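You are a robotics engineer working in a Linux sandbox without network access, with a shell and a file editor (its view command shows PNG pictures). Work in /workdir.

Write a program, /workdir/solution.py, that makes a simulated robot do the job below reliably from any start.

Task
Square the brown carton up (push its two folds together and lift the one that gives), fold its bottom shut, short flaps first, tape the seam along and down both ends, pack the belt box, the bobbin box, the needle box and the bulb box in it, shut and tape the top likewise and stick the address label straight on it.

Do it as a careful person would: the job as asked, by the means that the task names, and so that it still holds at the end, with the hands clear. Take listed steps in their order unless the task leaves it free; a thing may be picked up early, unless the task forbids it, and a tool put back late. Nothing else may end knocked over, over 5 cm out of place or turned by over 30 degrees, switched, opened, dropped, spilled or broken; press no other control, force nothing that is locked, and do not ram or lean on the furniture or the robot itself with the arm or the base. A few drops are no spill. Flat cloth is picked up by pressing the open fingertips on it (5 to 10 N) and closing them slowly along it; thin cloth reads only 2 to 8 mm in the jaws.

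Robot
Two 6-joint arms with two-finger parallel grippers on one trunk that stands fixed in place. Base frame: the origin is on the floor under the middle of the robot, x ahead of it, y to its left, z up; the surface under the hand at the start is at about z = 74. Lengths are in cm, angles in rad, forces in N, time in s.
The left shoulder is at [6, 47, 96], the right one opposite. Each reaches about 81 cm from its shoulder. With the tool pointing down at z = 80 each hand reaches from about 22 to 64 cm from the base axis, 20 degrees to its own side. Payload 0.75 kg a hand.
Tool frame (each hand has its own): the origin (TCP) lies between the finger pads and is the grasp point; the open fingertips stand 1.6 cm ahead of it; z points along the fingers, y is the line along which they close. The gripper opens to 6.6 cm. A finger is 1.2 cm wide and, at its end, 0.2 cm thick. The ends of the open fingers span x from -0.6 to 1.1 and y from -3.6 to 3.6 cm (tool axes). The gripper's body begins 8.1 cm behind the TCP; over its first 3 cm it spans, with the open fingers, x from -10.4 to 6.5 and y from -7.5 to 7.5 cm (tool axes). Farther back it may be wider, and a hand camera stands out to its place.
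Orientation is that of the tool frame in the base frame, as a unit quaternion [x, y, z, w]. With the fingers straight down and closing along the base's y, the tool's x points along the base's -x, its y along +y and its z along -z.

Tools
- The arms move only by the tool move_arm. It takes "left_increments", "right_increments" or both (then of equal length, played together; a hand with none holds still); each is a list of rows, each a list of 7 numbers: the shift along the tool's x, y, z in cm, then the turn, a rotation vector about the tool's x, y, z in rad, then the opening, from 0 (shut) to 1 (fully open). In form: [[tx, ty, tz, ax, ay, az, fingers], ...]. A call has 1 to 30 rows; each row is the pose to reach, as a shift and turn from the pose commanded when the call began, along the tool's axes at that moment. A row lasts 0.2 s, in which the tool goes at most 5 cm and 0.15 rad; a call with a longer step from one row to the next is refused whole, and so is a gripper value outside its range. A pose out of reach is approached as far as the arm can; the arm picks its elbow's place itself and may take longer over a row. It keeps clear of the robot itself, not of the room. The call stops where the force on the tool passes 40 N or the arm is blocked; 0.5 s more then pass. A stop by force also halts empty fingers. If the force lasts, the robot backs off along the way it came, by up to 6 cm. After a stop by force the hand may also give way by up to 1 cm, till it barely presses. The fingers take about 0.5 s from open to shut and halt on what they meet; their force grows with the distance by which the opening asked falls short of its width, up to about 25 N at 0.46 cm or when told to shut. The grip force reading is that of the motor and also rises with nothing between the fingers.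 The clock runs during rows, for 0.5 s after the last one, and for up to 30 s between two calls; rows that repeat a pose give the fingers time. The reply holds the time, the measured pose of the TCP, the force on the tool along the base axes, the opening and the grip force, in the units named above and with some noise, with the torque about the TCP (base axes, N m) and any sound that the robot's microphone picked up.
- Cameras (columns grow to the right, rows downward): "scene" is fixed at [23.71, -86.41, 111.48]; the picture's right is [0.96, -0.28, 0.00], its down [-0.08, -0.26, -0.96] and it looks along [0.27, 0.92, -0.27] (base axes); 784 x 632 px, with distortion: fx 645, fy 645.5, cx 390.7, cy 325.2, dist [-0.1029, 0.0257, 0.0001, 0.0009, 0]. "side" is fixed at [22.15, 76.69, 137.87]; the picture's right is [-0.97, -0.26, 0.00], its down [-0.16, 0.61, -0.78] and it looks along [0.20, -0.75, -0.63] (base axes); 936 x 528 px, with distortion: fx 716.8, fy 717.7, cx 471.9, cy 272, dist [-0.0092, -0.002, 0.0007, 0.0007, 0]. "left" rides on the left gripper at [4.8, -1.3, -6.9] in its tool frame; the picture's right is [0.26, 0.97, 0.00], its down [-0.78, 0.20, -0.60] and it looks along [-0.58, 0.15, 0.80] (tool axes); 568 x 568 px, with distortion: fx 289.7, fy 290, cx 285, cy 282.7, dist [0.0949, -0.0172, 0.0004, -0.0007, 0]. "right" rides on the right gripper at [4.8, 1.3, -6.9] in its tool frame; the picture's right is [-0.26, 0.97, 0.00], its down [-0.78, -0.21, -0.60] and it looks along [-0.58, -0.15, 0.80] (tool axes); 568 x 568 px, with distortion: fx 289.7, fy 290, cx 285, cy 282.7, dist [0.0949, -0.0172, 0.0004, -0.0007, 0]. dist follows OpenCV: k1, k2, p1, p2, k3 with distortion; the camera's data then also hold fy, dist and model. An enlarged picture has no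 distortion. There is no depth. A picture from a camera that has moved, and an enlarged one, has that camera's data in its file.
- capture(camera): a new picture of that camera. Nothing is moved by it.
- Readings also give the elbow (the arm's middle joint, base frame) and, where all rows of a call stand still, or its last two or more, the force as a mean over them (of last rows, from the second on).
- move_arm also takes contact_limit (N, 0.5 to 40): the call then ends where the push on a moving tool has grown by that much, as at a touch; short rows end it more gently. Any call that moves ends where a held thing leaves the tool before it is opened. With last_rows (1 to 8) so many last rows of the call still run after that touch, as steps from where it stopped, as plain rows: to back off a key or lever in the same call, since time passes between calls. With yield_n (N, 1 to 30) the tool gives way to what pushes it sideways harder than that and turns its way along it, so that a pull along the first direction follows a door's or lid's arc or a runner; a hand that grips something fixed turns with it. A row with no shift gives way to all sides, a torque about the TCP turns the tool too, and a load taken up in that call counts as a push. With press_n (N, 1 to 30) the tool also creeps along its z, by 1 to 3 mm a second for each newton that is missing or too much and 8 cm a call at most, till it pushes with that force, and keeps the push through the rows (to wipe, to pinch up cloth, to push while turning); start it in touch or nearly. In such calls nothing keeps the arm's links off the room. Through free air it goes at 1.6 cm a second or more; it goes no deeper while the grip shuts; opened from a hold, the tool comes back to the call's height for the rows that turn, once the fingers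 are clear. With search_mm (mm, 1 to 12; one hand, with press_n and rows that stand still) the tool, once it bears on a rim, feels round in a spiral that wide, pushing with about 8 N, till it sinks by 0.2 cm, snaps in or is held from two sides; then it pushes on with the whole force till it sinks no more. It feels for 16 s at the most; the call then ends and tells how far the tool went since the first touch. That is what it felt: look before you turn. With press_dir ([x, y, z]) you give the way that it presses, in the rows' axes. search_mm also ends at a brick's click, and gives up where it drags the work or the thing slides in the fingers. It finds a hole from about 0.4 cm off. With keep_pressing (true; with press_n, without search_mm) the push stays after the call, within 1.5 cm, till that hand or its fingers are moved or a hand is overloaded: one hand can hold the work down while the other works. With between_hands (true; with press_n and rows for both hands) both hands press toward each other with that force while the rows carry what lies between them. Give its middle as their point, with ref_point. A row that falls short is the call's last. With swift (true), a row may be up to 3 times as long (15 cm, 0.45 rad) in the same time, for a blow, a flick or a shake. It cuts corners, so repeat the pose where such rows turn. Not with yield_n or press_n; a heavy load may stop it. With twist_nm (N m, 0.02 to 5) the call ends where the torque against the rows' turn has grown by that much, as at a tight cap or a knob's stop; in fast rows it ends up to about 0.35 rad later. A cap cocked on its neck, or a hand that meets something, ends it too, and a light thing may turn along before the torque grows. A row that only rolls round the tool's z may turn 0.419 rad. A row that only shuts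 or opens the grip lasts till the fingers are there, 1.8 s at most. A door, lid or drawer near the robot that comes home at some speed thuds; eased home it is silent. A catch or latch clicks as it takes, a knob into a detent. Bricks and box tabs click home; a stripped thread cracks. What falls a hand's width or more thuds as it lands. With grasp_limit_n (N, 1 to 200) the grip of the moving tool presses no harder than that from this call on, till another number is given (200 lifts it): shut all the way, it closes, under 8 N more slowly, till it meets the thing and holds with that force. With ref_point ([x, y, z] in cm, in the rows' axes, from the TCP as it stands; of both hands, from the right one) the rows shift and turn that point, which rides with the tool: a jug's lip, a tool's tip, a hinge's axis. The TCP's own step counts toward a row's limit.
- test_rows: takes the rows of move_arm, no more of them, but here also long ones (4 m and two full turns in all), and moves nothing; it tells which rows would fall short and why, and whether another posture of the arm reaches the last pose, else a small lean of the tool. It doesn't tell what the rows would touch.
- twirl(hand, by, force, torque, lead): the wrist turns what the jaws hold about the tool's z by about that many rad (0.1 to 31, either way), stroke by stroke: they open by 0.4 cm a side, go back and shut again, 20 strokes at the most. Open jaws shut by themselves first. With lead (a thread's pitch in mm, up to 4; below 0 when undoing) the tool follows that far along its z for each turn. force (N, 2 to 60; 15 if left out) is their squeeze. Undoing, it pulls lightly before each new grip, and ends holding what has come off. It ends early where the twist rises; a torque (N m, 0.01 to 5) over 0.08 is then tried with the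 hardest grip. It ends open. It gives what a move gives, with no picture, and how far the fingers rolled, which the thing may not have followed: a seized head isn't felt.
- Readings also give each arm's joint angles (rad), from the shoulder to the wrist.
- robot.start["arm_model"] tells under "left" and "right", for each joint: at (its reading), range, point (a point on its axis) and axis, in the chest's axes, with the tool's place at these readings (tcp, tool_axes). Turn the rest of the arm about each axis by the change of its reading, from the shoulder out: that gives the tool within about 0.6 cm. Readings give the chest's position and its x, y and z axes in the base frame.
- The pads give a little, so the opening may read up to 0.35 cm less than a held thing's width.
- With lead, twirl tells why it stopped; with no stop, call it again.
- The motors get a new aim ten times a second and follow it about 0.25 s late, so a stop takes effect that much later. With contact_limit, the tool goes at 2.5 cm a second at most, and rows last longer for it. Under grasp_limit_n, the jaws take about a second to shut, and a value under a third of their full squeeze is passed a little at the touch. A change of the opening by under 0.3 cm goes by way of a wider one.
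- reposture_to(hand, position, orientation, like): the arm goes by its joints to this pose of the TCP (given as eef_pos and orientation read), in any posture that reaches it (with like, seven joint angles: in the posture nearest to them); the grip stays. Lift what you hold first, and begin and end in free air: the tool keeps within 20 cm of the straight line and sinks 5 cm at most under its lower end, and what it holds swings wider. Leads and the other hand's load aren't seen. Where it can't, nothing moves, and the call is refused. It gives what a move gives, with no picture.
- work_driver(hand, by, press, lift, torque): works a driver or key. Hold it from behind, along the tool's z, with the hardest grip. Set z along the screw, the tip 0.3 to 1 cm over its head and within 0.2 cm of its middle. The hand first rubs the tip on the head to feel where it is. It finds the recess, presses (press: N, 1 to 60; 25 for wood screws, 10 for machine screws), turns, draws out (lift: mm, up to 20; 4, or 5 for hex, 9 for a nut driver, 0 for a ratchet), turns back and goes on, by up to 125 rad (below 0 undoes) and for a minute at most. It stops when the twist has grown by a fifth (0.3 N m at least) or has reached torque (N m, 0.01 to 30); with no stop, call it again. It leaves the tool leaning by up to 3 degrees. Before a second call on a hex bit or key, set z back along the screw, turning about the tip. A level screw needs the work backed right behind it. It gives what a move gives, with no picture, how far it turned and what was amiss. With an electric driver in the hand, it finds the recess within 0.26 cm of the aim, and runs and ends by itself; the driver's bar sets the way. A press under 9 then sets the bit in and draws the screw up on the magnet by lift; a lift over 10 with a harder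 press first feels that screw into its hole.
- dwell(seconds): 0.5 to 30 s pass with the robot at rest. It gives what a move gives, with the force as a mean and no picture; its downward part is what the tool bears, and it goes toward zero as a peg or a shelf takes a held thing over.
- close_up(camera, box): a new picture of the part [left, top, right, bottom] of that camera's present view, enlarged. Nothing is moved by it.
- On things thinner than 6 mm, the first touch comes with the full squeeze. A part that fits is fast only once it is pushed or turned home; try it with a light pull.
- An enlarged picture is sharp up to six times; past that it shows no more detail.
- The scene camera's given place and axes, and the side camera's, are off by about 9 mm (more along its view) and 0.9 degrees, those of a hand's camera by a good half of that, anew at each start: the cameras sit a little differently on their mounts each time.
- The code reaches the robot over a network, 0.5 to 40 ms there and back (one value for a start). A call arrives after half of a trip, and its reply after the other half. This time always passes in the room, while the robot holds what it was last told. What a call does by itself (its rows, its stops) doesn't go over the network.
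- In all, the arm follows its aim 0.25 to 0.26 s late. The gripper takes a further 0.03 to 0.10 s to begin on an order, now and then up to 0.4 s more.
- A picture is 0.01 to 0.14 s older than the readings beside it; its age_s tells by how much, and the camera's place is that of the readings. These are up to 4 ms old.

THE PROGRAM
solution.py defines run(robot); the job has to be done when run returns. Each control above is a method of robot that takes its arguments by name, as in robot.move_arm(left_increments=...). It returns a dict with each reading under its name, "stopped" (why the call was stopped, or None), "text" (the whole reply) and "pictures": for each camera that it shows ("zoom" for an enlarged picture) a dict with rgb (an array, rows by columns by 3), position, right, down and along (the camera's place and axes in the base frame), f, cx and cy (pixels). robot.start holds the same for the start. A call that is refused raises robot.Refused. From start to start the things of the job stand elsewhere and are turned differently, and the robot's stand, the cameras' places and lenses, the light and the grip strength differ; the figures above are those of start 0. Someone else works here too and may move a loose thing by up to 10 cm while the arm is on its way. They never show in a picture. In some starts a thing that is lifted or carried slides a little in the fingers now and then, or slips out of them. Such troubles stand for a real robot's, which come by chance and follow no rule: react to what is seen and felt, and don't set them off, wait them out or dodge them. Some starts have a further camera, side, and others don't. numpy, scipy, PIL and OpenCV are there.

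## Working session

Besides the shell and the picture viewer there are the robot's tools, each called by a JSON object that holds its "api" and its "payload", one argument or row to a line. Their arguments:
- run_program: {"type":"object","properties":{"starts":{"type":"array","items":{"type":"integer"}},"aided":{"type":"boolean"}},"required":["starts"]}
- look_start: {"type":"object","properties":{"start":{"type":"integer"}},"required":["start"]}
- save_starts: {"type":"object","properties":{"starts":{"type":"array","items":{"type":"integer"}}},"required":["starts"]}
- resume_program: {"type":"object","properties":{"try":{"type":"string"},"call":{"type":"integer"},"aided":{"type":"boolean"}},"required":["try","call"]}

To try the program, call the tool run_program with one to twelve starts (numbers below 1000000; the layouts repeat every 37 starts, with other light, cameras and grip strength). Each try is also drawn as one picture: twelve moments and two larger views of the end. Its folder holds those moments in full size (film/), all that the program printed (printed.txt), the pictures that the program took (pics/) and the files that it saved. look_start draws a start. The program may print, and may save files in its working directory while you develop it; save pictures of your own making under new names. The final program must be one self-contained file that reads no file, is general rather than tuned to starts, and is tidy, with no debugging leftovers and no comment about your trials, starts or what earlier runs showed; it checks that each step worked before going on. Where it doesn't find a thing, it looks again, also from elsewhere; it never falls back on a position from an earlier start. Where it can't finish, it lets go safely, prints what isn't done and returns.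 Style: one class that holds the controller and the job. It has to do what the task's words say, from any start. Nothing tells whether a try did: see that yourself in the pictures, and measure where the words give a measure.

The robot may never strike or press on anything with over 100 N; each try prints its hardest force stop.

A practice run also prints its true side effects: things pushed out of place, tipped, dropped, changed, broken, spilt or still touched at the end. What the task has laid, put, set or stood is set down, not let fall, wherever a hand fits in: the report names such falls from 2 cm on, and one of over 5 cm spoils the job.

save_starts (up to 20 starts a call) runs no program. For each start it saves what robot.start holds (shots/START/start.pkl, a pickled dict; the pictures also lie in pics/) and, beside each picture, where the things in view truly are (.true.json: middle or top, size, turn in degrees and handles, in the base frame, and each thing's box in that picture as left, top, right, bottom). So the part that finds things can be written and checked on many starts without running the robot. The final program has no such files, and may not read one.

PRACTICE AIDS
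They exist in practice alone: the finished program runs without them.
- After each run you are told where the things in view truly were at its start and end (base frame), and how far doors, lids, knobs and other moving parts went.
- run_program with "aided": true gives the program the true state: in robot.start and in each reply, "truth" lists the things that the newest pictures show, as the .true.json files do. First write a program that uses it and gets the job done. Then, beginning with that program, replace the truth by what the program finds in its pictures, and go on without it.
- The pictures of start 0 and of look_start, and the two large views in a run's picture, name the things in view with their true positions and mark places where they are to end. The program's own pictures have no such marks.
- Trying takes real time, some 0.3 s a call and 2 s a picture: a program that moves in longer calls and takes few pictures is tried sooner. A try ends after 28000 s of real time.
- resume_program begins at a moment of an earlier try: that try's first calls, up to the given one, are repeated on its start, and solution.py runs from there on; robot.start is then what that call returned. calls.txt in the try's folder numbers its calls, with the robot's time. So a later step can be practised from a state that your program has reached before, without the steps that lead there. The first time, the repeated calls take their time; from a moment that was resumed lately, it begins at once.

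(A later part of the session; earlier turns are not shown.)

View /workdir/tmp/m.png

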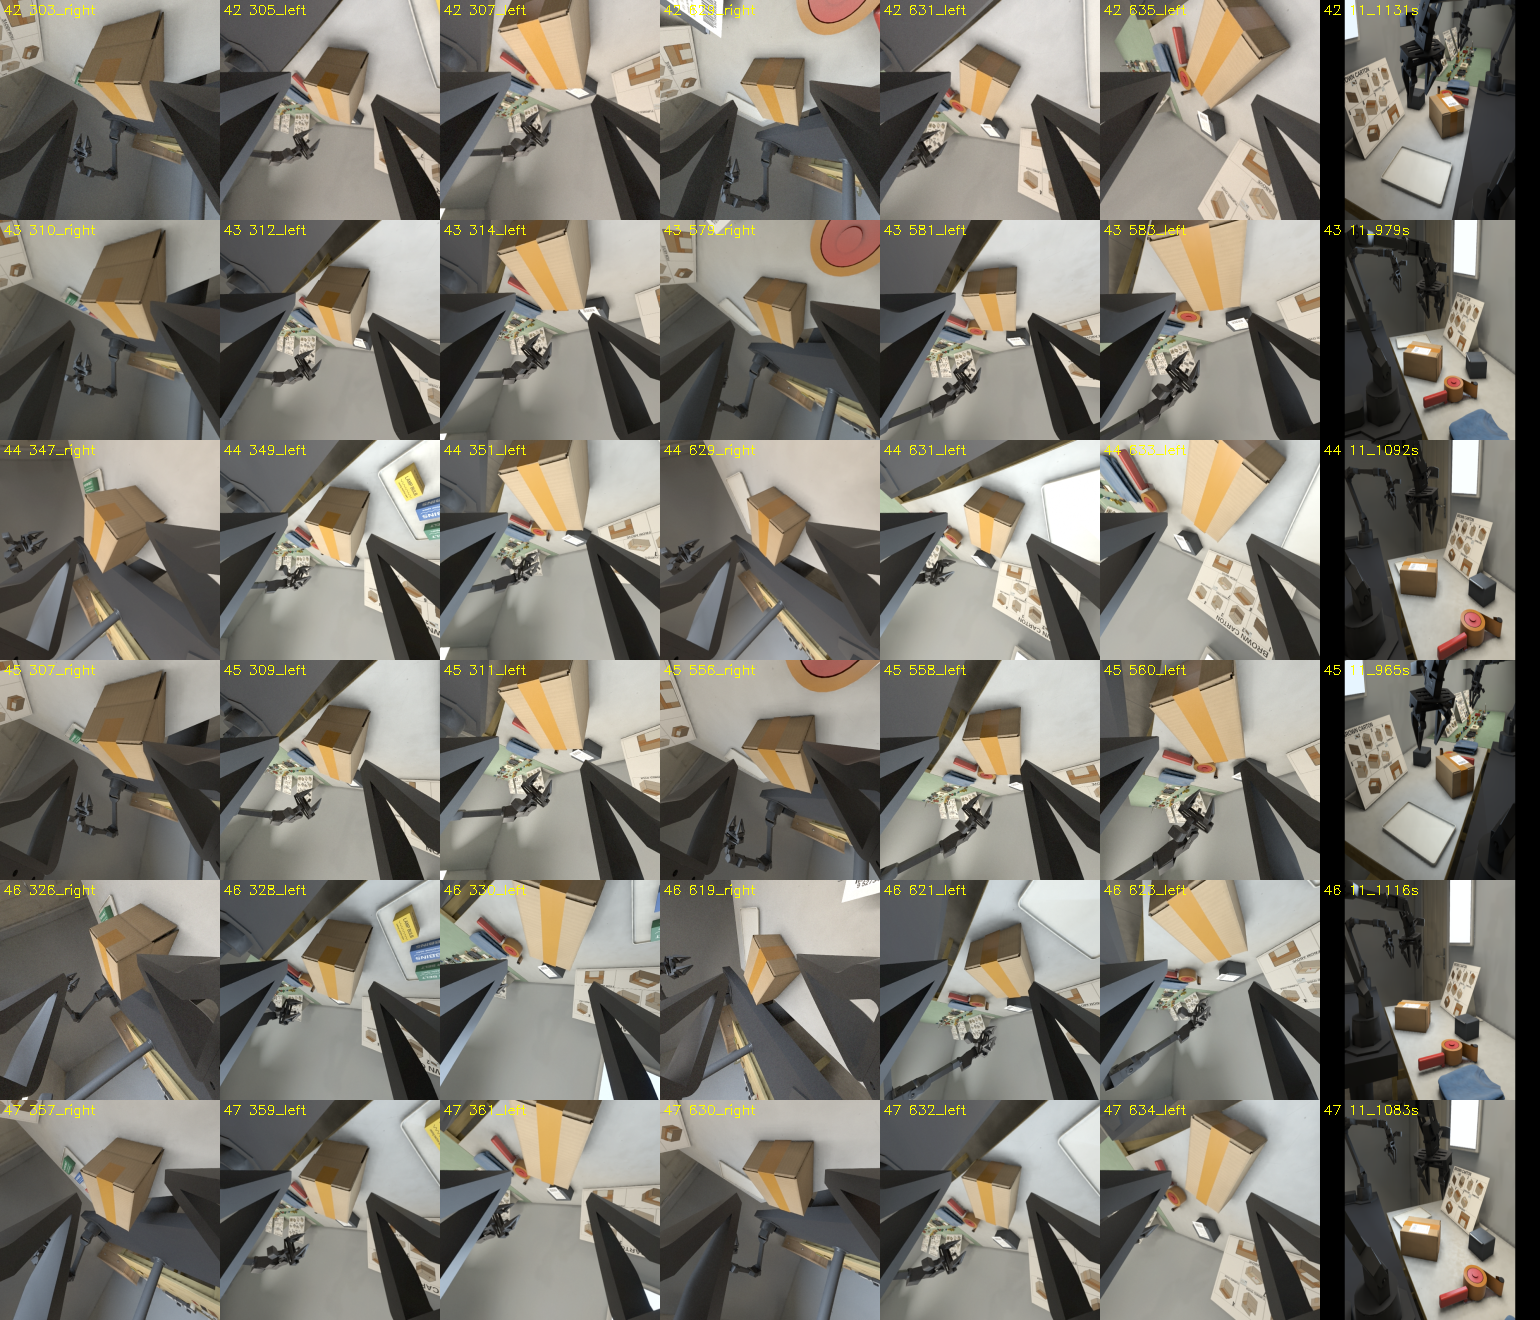

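{"api": "run_program", "payload": {
  "starts": [48,49,50,51,52,53]
}}

```text
start 48: the program ran to its end; ended at 1035 s after 604 calls; force stops 0; side effects: none; picture: runs/114_start48/film.png
truly, at the start (base frame, cm): brown carton middle [43.6, 0.7, 74.2], turned -90.0 degrees; belt box middle [51.8, 25.0, 75.9], turned -94.0 degrees; brown carton inside top [39.2, 0.7, 81.8], turned -90.0 degrees; bobbin box middle [43.3, 25.4, 75.8], turned -99.0 degrees; needle box middle [33.8, 31.2, 75.6], turned -8.0 degrees; bulb box middle [32.9, 22.7, 76.1], turned -3.0 degrees; address label middle [64.3, -25.8, 81.5], turned -98.0 degrees; order tray middle [41.8, 26.1, 74.6], turned -96.0 degrees; brown carton front bottom flap middle [34.7, 0.7, 74.2], turned to 0.0 degrees (shut 90.0, open 0.0); brown carton left bottom flap middle [35.1, 4.2, 74.8], turned to 0.0 degrees (shut 90.0, open 0.0); brown carton back bottom flap middle [34.7, -14.3, 75.1], turned to 0.0 degrees (shut 90.0, open 0.0); brown carton right bottom flap middle [35.1, -17.8, 74.4], turned to -0.0 degrees (shut 90.0, open 0.0); brown carton left wall middle [43.6, 4.2, 74.8], turned to 2.0 degrees (shut 90.0, open 0.0); brown carton back wall middle [43.6, -14.3, 75.1], turned to 178.0 degrees (shut 90.0, open 0.0); brown carton right wall middle [43.6, -17.8, 74.4], turned to 2.0 degrees (shut 90.0, open 0.0); brown carton left top flap middle [52.1, 4.2, 74.8], turned to 0.0 degrees (shut 90.0, open 0.0)
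truly, at the end (base frame, cm): brown carton middle [31.4, -17.8, 79.2], turned 135.0 degrees; belt box middle [38.3, -15.0, 76.1], turned 45.0 degrees; brown carton inside top [36.8, -12.3, 74.8], turned 135.0 degrees; bobbin box middle [33.7, -10.8, 76.1], turned 46.0 degrees; needle box middle [36.8, -12.6, 78.6], turned -134.0 degrees; bulb box middle [36.8, -12.3, 81.5], turned -135.0 degrees; address label middle [34.4, -14.3, 84.5], turned -134.0 degrees; brown carton front top flap middle [34.1, -15.1, 84.3], turned to 90.6 degrees (shut 90.0, open 0.0); brown carton left top flap middle [42.0, -17.5, 83.6], turned to 95.4 degrees (shut 90.0, open 0.0); brown carton left wall middle [44.7, -20.2, 79.2], turned to 89.8 degrees (shut 90.0, open 0.0); red tape gun middle [46.6, -41.6, 76.9], turned -5.0 degrees; order tray middle [41.8, 26.1, 74.6], turned -96.0 degrees; brown carton back top flap middle [39.5, -9.5, 84.3], turned to 90.5 degrees (shut 90.0, open 0.0); brown carton right top flap middle [31.5, -7.1, 83.7], turned to 93.8 degrees (shut 90.0, open 0.0); brown carton left bottom flap middle [42.0, -17.5, 74.5], turned to 89.7 degrees (shut 90.0, open 0.0); brown carton front bottom flap middle [34.1, -15.1, 74.2], turned to 90.0 degrees (shut 90.0, open 0.0)
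truly, parts that move: brown carton front bottom flap turns from 90 (shut) to 0 (open) degrees: 0 at the start, -1.5 to 90.7 on the way, 90 at the end; brown carton left bottom flap turns from 90 (shut) to 0 (open) degrees: 0 at the start, -2.5 to 153.6 on the way, 89.7 at the end; brown carton back bottom flap turns from 90 (shut) to 0 (open) degrees: 0 at the start, -1.7 to 90.7 on the way, 90 at the end; brown carton right bottom flap turns from 90 (shut) to 0 (open) degrees: -0 at the start, -1.6 to 155.7 on the way, 89.7 at the end; brown carton left wall turns from 90 (shut) to 0 (open) degrees: 2 at the start, 2 to 135 on the way, 89.8 at the end; brown carton back wall turns from 90 (shut) to 0 (open) degrees: 178 at the start, 45 to 178 on the way, 90.2 at the end; brown carton right wall turns from 90 (shut) to 0 (open) degrees: 2 at the start, 2 to 135 on the way, 89.8 at the end; brown carton left top flap turns from 90 (shut) to 0 (open) degrees: 0 at the start, -0.3 to 157.1 on the way, 95.4 at the end
The carton is packed, taped and labelled.

start 49: the program ran to its end; ended at 1205 s after 666 calls; force stops 0; side effects: none; picture: runs/114_start49/film.png
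truly, at the start (base frame, cm): brown carton middle [42.7, 3.0, 74.2], turned -92.0 degrees; belt box middle [51.8, 31.7, 75.9], turned -87.0 degrees; brown carton inside top [38.2, 3.2, 81.8], turned -92.0 degrees; bobbin box middle [43.4, 31.0, 75.8], turned -92.0 degrees; needle box middle [33.2, 35.5, 75.6], turned -1.0 degrees; bulb box middle [33.5, 27.0, 76.1], turned 4.0 degrees; address label middle [64.3, -21.2, 81.5], turned -85.0 degrees; order tray middle [41.9, 31.5, 74.6], turned -89.0 degrees; brown carton back bottom flap middle [33.2, -11.6, 75.1], turned to 0.0 degrees (shut 90.0, open 0.0); brown carton front bottom flap middle [33.8, 3.3, 74.2], turned to 0.0 degrees (shut 90.0, open 0.0); brown carton right bottom flap middle [33.5, -15.2, 74.4], turned to -0.0 degrees (shut 90.0, open 0.0); brown carton left bottom flap middle [34.3, 6.8, 74.8], turned to 0.0 degrees (shut 90.0, open 0.0); brown carton back wall middle [42.1, -12.0, 75.1], turned to 178.0 degrees (shut 90.0, open 0.0); brown carton left wall middle [42.8, 6.5, 74.8], turned to 2.0 degrees (shut 90.0, open 0.0); brown carton back top flap middle [51.0, -12.3, 75.1], turned to 0.0 degrees (shut 90.0, open 0.0); brown carton front top flap middle [51.6, 2.7, 74.2], turned to 0.0 degrees (shut 90.0, open 0.0)
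truly, at the end (base frame, cm): brown carton middle [32.2, -16.6, 79.2], turned 139.0 degrees; belt box middle [39.7, -13.9, 76.3], turned 53.0 degrees; brown carton inside top [37.2, -10.8, 74.8], turned 139.0 degrees; bobbin box middle [34.2, -9.7, 76.0], turned 49.0 degrees; needle box middle [37.2, -11.0, 78.6], turned -131.0 degrees; bulb box middle [37.5, -10.9, 81.5], turned -130.0 degrees; address label middle [35.0, -13.1, 84.5], turned -130.0 degrees; brown carton front top flap middle [34.7, -13.7, 84.3], turned to 90.4 degrees (shut 90.0, open 0.0); brown carton left top flap middle [42.9, -15.6, 83.9], turned to 90.9 degrees (shut 90.0, open 0.0); order tray middle [41.8, 31.5, 74.6], turned -89.0 degrees; brown carton left wall middle [45.7, -18.1, 79.2], turned to 90.3 degrees (shut 90.0, open 0.0); brown carton back top flap middle [39.8, -7.9, 84.3], turned to 90.3 degrees (shut 90.0, open 0.0); red tape gun middle [52.7, -37.6, 76.9], turned 0.0 degrees; brown carton right top flap middle [31.7, -6.0, 83.6], turned to 94.4 degrees (shut 90.0, open 0.0); brown carton front bottom flap middle [34.7, -13.7, 74.2], turned to 90.0 degrees (shut 90.0, open 0.0); brown carton left bottom flap middle [42.9, -15.6, 74.5], turned to 89.7 degrees (shut 90.0, open 0.0)
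truly, parts that move: brown carton back bottom flap turns from 90 (shut) to 0 (open) degrees: 0 at the start, -2.4 to 90.7 on the way, 90 at the end; brown carton front bottom flap turns from 90 (shut) to 0 (open) degrees: 0 at the start, -1.5 to 90.8 on the way, 90 at the end; brown carton right bottom flap turns from 90 (shut) to 0 (open) degrees: -0 at the start, -2.4 to 155.5 on the way, 89.7 at the end; brown carton left bottom flap turns from 90 (shut) to 0 (open) degrees: 0 at the start, -1.4 to 153.5 on the way, 89.7 at the end; brown carton back wall turns from 90 (shut) to 0 (open) degrees: 178 at the start, 45 to 178 on the way, 89.7 at the end; brown carton left wall turns from 90 (shut) to 0 (open) degrees: 2 at the start, 2 to 135 on the way, 90.3 at the end; brown carton back top flap turns from 90 (shut) to 0 (open) degrees: 0 at the start, -69.8 to 90.6 on the way, 90.3 at the end; brown carton front top flap turns from 90 (shut) to 0 (open) degrees: 0 at the start, -70.9 to 90.6 on the way, 90.4 at the end
Could not tape the top: the gun has shifted in the jaws.
The carton is packed, taped and labelled.

start 50: the program ran to its end; ended at 1019 s after 586 calls; force stops 0; side effects: none; picture: runs/114_start50/film.png
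truly, at the start (base frame, cm): brown carton middle [39.6, 4.0, 74.2], turned -90.0 degrees; belt box middle [51.9, 27.3, 75.9], turned -89.0 degrees; brown carton inside top [35.1, 4.0, 81.8], turned -90.0 degrees; bobbin box middle [43.4, 26.9, 75.8], turned -94.0 degrees; needle box middle [33.5, 31.8, 75.6], turned -3.0 degrees; bulb box middle [33.3, 23.3, 76.1], turned 2.0 degrees; address label middle [64.1, -25.8, 81.5], turned -83.0 degrees; order tray middle [41.9, 27.4, 74.6], turned -91.0 degrees; brown carton back bottom flap middle [30.8, -11.0, 75.1], turned to 0.0 degrees (shut 90.0, open 0.0); brown carton back wall middle [39.7, -10.9, 75.1], turned to 178.0 degrees (shut 90.0, open 0.0); brown carton right bottom flap middle [31.2, -14.5, 74.4], turned to -0.0 degrees (shut 90.0, open 0.0); brown carton right wall middle [39.7, -14.5, 74.4], turned to 2.0 degrees (shut 90.0, open 0.0); brown carton front bottom flap middle [30.7, 4.0, 74.2], turned to 0.0 degrees (shut 90.0, open 0.0); brown carton left bottom flap middle [31.1, 7.5, 74.8], turned to 0.0 degrees (shut 90.0, open 0.0); brown carton left wall middle [39.6, 7.6, 74.8], turned to 2.0 degrees (shut 90.0, open 0.0); brown carton back top flap middle [48.6, -10.9, 75.1], turned to 0.0 degrees (shut 90.0, open 0.0)
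truly, at the end (base frame, cm): brown carton middle [31.0, -15.7, 79.2], turned 135.0 degrees; belt box middle [38.1, -12.8, 76.1], turned -135.0 degrees; brown carton inside top [36.4, -10.3, 74.8], turned 135.0 degrees; bobbin box middle [33.6, -8.4, 76.1], turned 45.0 degrees; needle box middle [36.7, -10.0, 78.6], turned -135.0 degrees; bulb box middle [36.3, -10.0, 81.5], turned -136.0 degrees; address label middle [33.9, -12.2, 84.5], turned -135.0 degrees; red tape gun middle [42.9, -37.6, 76.9], turned 0.0 degrees; brown carton left top flap middle [41.6, -15.5, 83.6], turned to 95.1 degrees (shut 90.0, open 0.0); brown carton front top flap middle [33.7, -13.0, 84.3], turned to 90.5 degrees (shut 90.0, open 0.0); order tray middle [41.9, 27.4, 74.6], turned -91.0 degrees; brown carton left wall middle [44.3, -18.2, 79.2], turned to 89.8 degrees (shut 90.0, open 0.0); brown carton back top flap middle [39.1, -7.5, 84.3], turned to 90.4 degrees (shut 90.0, open 0.0); brown carton left bottom flap middle [41.6, -15.5, 74.5], turned to 89.7 degrees (shut 90.0, open 0.0); brown carton right top flap middle [31.2, -5.0, 83.7], turned to 92.6 degrees (shut 90.0, open 0.0); brown carton front bottom flap middle [33.7, -13.0, 74.2], turned to 90.0 degrees (shut 90.0, open 0.0)
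truly, parts that move: brown carton back bottom flap turns from 90 (shut) to 0 (open) degrees: 0 at the start, -1.8 to 90.7 on the way, 90 at the end; brown carton back wall turns from 90 (shut) to 0 (open) degrees: 178 at the start, 45 to 178 on the way, 90.2 at the end; brown carton right bottom flap turns from 90 (shut) to 0 (open) degrees: -0 at the start, -2.6 to 155.2 on the way, 89.7 at the end; brown carton right wall turns from 90 (shut) to 0 (open) degrees: 2 at the start, 2 to 135 on the way, 89.8 at the end; brown carton front bottom flap turns from 90 (shut) to 0 (open) degrees: 0 at the start, -1.4 to 90.7 on the way, 90 at the end; brown carton left bottom flap turns from 90 (shut) to 0 (open) degrees: 0 at the start, -2.1 to 153.4 on the way, 89.7 at the end; brown carton left wall turns from 90 (shut) to 0 (open) degrees: 2 at the start, 2 to 135 on the way, 89.8 at the end; brown carton back top flap turns from 90 (shut) to 0 (open) degrees: 0 at the start, -71 to 90.7 on the way, 90.4 at the end
The carton is packed, taped and labelled.

start 51: the program ran to its end; ended at 993 s after 594 calls; force stops 0; side effects: none; picture: runs/114_start51/film.png
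truly, at the start (base frame, cm): brown carton middle [45.7, -0.9, 74.2], turned -88.0 degrees; belt box middle [53.1, 25.7, 75.9], turned -88.0 degrees; brown carton inside top [41.3, -1.0, 81.8], turned -88.0 degrees; bobbin box middle [44.6, 25.2, 75.8], turned -93.0 degrees; needle box middle [34.6, 29.8, 75.6], turned -2.0 degrees; bulb box middle [34.6, 21.3, 76.1], turned 3.0 degrees; address label middle [67.2, -27.6, 81.5], turned -80.0 degrees; brown carton back bottom flap middle [37.4, -16.2, 75.1], turned to 0.0 degrees (shut 90.0, open 0.0); brown carton front bottom flap middle [36.9, -1.2, 74.2], turned to 0.0 degrees (shut 90.0, open 0.0); order tray middle [43.1, 25.7, 74.6], turned -90.0 degrees; brown carton left bottom flap middle [37.1, 2.3, 74.8], turned to 0.0 degrees (shut 90.0, open 0.0); brown carton right bottom flap middle [37.9, -19.7, 74.4], turned to -0.0 degrees (shut 90.0, open 0.0); brown carton back wall middle [46.3, -15.9, 75.1], turned to 178.0 degrees (shut 90.0, open 0.0); brown carton left wall middle [45.6, 2.6, 74.8], turned to 2.0 degrees (shut 90.0, open 0.0); brown carton right wall middle [46.4, -19.4, 74.4], turned to 2.0 degrees (shut 90.0, open 0.0); brown carton back top flap middle [55.2, -15.5, 75.1], turned to 0.0 degrees (shut 90.0, open 0.0)
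truly, at the end (base frame, cm): brown carton middle [33.4, -16.1, 79.2], turned 143.0 degrees; belt box middle [40.4, -12.8, 76.2], turned -127.0 degrees; brown carton inside top [38.0, -10.0, 74.8], turned 143.0 degrees; bobbin box middle [35.2, -8.9, 76.0], turned 54.0 degrees; needle box middle [37.8, -9.7, 78.6], turned -127.0 degrees; bulb box middle [37.7, -9.6, 81.5], turned -126.0 degrees; address label middle [35.8, -12.2, 84.5], turned -127.0 degrees; brown carton front top flap middle [35.7, -13.1, 84.3], turned to 90.4 degrees (shut 90.0, open 0.0); red tape gun middle [44.6, -42.3, 76.9], turned -4.0 degrees; brown carton left top flap middle [43.9, -14.4, 83.7], turned to 93.1 degrees (shut 90.0, open 0.0); order tray middle [43.1, 25.7, 74.6], turned -90.0 degrees; brown carton left wall middle [47.0, -16.7, 79.2], turned to 89.8 degrees (shut 90.0, open 0.0); brown carton back top flap middle [40.3, -6.9, 84.3], turned to 90.1 degrees (shut 90.0, open 0.0); brown carton right top flap middle [32.1, -5.5, 83.8], turned to 92.2 degrees (shut 90.0, open 0.0); brown carton front bottom flap middle [35.7, -13.1, 74.2], turned to 90.0 degrees (shut 90.0, open 0.0); brown carton left bottom flap middle [43.9, -14.4, 74.5], turned to 89.7 degrees (shut 90.0, open 0.0)
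truly, parts that move: brown carton back bottom flap turns from 90 (shut) to 0 (open) degrees: 0 at the start, -7.4 to 90.7 on the way, 90 at the end; brown carton front bottom flap turns from 90 (shut) to 0 (open) degrees: 0 at the start, -1.5 to 90.7 on the way, 90 at the end; brown carton left bottom flap turns from 90 (shut) to 0 (open) degrees: 0 at the start, -4.2 to 155 on the way, 89.7 at the end; brown carton right bottom flap turns from 90 (shut) to 0 (open) degrees: -0 at the start, -2.5 to 153.5 on the way, 89.9 at the end; brown carton back wall turns from 90 (shut) to 0 (open) degrees: 178 at the start, 45 to 178 on the way, 90.2 at the end; brown carton left wall turns from 90 (shut) to 0 (open) degrees: 2 at the start, 2 to 135 on the way, 89.8 at the end; brown carton right wall turns from 90 (shut) to 0 (open) degrees: 2 at the start, 2 to 135 on the way, 89.8 at the end; brown carton back top flap turns from 90 (shut) to 0 (open) degrees: 0 at the start, -66.4 to 90.5 on the way, 90.1 at the end
The carton is packed, taped and labelled.

start 52: the program ran to its end; ended at 991 s after 606 calls; force stops 0; side effects: none; picture: runs/114_start52/film.png
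truly, at the start (base frame, cm): brown carton middle [46.3, -6.3, 74.2], turned -91.0 degrees; belt box middle [35.9, 30.7, 75.9], turned 85.0 degrees; brown carton inside top [41.9, -6.2, 81.8], turned -91.0 degrees; bobbin box middle [44.4, 30.2, 75.8], turned 80.0 degrees; needle box middle [53.8, 24.4, 75.6], turned 171.0 degrees; bulb box middle [54.7, 32.9, 76.1], turned 176.0 degrees; address label middle [65.7, -32.5, 81.5], turned -88.0 degrees; brown carton front bottom flap middle [37.5, -6.2, 74.2], turned to 0.0 degrees (shut 90.0, open 0.0); brown carton left bottom flap middle [37.9, -2.7, 74.8], turned to 0.0 degrees (shut 90.0, open 0.0); brown carton back bottom flap middle [37.2, -21.1, 75.1], turned to 0.0 degrees (shut 90.0, open 0.0); brown carton left wall middle [46.4, -2.8, 74.8], turned to 2.0 degrees (shut 90.0, open 0.0); brown carton right bottom flap middle [37.5, -24.7, 74.4], turned to -0.0 degrees (shut 90.0, open 0.0); brown carton back wall middle [46.1, -21.3, 75.1], turned to 178.0 degrees (shut 90.0, open 0.0); order tray middle [45.8, 29.6, 74.6], turned 83.0 degrees; brown carton left top flap middle [54.9, -3.0, 74.8], turned to 0.0 degrees (shut 90.0, open 0.0); brown carton front top flap middle [55.2, -6.5, 74.2], turned to 0.0 degrees (shut 90.0, open 0.0)
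truly, at the end (base frame, cm): brown carton middle [34.8, -16.8, 79.2], turned 149.0 degrees; belt box middle [40.7, -12.6, 76.1], turned -122.0 degrees; brown carton inside top [38.7, -10.2, 74.8], turned 149.0 degrees; bobbin box middle [35.3, -9.3, 76.1], turned -121.0 degrees; needle box middle [38.7, -10.2, 78.6], turned 59.0 degrees; bulb box middle [38.5, -10.2, 81.5], turned 59.0 degrees; address label middle [36.8, -13.0, 84.5], turned -121.0 degrees; red tape gun middle [41.6, -40.4, 76.9], turned -3.0 degrees; brown carton front top flap middle [36.7, -13.5, 84.3], turned to 90.5 degrees (shut 90.0, open 0.0); brown carton left top flap middle [45.0, -14.0, 83.6], turned to 95.3 degrees (shut 90.0, open 0.0); order tray middle [45.8, 29.6, 74.6], turned 83.0 degrees; brown carton left wall middle [48.3, -15.9, 79.2], turned to 90.0 degrees (shut 90.0, open 0.0); brown carton right top flap middle [32.4, -6.4, 83.7], turned to 93.4 degrees (shut 90.0, open 0.0); brown carton back top flap middle [40.7, -6.9, 84.3], turned to 90.5 degrees (shut 90.0, open 0.0); brown carton front bottom flap middle [36.7, -13.5, 74.2], turned to 90.0 degrees (shut 90.0, open 0.0); brown carton left bottom flap middle [45.0, -14.0, 74.5], turned to 89.7 degrees (shut 90.0, open 0.0)
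truly, parts that move: brown carton front bottom flap turns from 90 (shut) to 0 (open) degrees: 0 at the start, -1.5 to 90.8 on the way, 90 at the end; brown carton left bottom flap turns from 90 (shut) to 0 (open) degrees: 0 at the start, -1.8 to 155.2 on the way, 89.7 at the end; brown carton back bottom flap turns from 90 (shut) to 0 (open) degrees: 0 at the start, -9.4 to 90.7 on the way, 90 at the end; brown carton left wall turns from 90 (shut) to 0 (open) degrees: 2 at the start, 2 to 135 on the way, 90 at the end; brown carton right bottom flap turns from 90 (shut) to 0 (open) degrees: -0 at the start, -1.4 to 155.5 on the way, 89.7 at the end; brown carton back wall turns from 90 (shut) to 0 (open) degrees: 178 at the start, 45 to 178 on the way, 90 at the end; brown carton left top flap turns from 90 (shut) to 0 (open) degrees: 0 at the start, -1.3 to 156.6 on the way, 95.3 at the end; brown carton front top flap turns from 90 (shut) to 0 (open) degrees: 0 at the start, -68.8 to 90.7 on the way, 90.5 at the end
The carton is packed, taped and labelled.

start 53: the program ran to its end; ended at 1057 s after 610 calls; force stops 0; side effects: none; picture: runs/114_start53/film.png
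truly, at the start (base frame, cm): brown carton middle [37.7, -2.9, 74.2], turned -90.0 degrees; belt box middle [49.2, 25.2, 75.9], turned -75.0 degrees; brown carton inside top [33.3, -2.9, 81.8], turned -90.0 degrees; bobbin box middle [41.0, 22.8, 75.8], turned -80.0 degrees; needle box middle [30.2, 25.2, 75.6], turned 11.0 degrees; bulb box middle [32.1, 16.9, 76.1], turned 16.0 degrees; address label middle [61.8, -31.4, 81.5], turned -81.0 degrees; order tray middle [39.4, 23.0, 74.6], turned -77.0 degrees; brown carton back bottom flap middle [29.0, -17.9, 75.1], turned to 0.0 degrees (shut 90.0, open 0.0); brown carton front bottom flap middle [28.9, -2.9, 74.2], turned to 0.0 degrees (shut 90.0, open 0.0); brown carton left bottom flap middle [29.2, 0.6, 74.8], turned to 0.0 degrees (shut 90.0, open 0.0); brown carton back wall middle [37.8, -17.9, 75.1], turned to 178.0 degrees (shut 90.0, open 0.0); brown carton right bottom flap middle [29.4, -21.4, 74.4], turned to -0.0 degrees (shut 90.0, open 0.0); brown carton left wall middle [37.7, 0.6, 74.8], turned to 2.0 degrees (shut 90.0, open 0.0); brown carton right wall middle [37.9, -21.4, 74.4], turned to 2.0 degrees (shut 90.0, open 0.0); brown carton left top flap middle [46.2, 0.7, 74.8], turned to 0.0 degrees (shut 90.0, open 0.0)
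truly, at the end (base frame, cm): brown carton middle [33.3, -13.6, 79.2], turned 145.0 degrees; belt box middle [39.6, -9.8, 76.1], turned -126.0 degrees; brown carton inside top [37.7, -7.4, 74.8], turned 145.0 degrees; bobbin box middle [34.2, -6.1, 76.1], turned 51.0 degrees; bulb box middle [37.7, -7.1, 81.4], turned 50.0 degrees; address label middle [35.6, -9.8, 84.5], turned -125.0 degrees; red tape gun middle [36.8, -49.2, 76.9], turned 7.0 degrees; brown carton front top flap middle [35.5, -10.5, 84.3], turned to 90.6 degrees (shut 90.0, open 0.0); brown carton left top flap middle [43.7, -11.7, 83.6], turned to 95.3 degrees (shut 90.0, open 0.0); order tray middle [39.4, 23.0, 74.6], turned -77.0 degrees; brown carton left wall middle [46.8, -13.8, 79.2], turned to 89.7 degrees (shut 90.0, open 0.0); brown carton back top flap middle [40.0, -4.2, 84.3], turned to 90.5 degrees (shut 90.0, open 0.0); brown carton right top flap middle [31.7, -3.1, 83.6], turned to 94.8 degrees (shut 90.0, open 0.0); brown carton front bottom flap middle [35.5, -10.5, 74.2], turned to 90.0 degrees (shut 90.0, open 0.0); brown carton left bottom flap middle [43.7, -11.6, 74.5], turned to 89.7 degrees (shut 90.0, open 0.0); label feeder middle [64.3, -31.0, 77.7], turned -81.0 degrees
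truly, parts that move: brown carton back bottom flap turns from 90 (shut) to 0 (open) degrees: 0 at the start, -1.5 to 90.8 on the way, 90 at the end; brown carton front bottom flap turns from 90 (shut) to 0 (open) degrees: 0 at the start, -1.5 to 90.8 on the way, 90 at the end; brown carton left bottom flap turns from 90 (shut) to 0 (open) degrees: 0 at the start, -1.7 to 154.7 on the way, 89.7 at the end; brown carton back wall turns from 90 (shut) to 0 (open) degrees: 178 at the start, 45 to 178 on the way, 90.3 at the end; brown carton right bottom flap turns from 90 (shut) to 0 (open) degrees: -0 at the start, -2.1 to 152.9 on the way, 89.7 at the end; brown carton left wall turns from 90 (shut) to 0 (open) degrees: 2 at the start, 2 to 135 on the way, 89.7 at the end; brown carton right wall turns from 90 (shut) to 0 (open) degrees: 2 at the start, 2 to 135 on the way, 89.7 at the end; brown carton left top flap turns from 90 (shut) to 0 (open) degrees: 0 at the start, -0.4 to 156.2 on the way, 95.3 at the end
The carton is packed, taped and labelled.
```

```bash
cd /workdir && python tmp/ver.py 114 && ls runs/114_start53/ && cat runs/114_start53/printed.txt | head -30
```

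```text
_start48 [('307_', 1, 2), ('579_', 1, 2)]
_start49 [('294_', 1, 2), ('647_', 1, 2)]
_start50 [('303_', 1, 2), ('558_', 1, 2)]
_start51 [('285_', 1, 2), ('572_', 1, 2)]
_start52 [('325_', 1, 2), ('579_', 1, 2)]
_start53 [('306_', 1, 2), ('582_', 1, 4)]
calls.txt
film
film.png
pics
printed.txt
solution.py
The carton is packed, taped and labelled.
```

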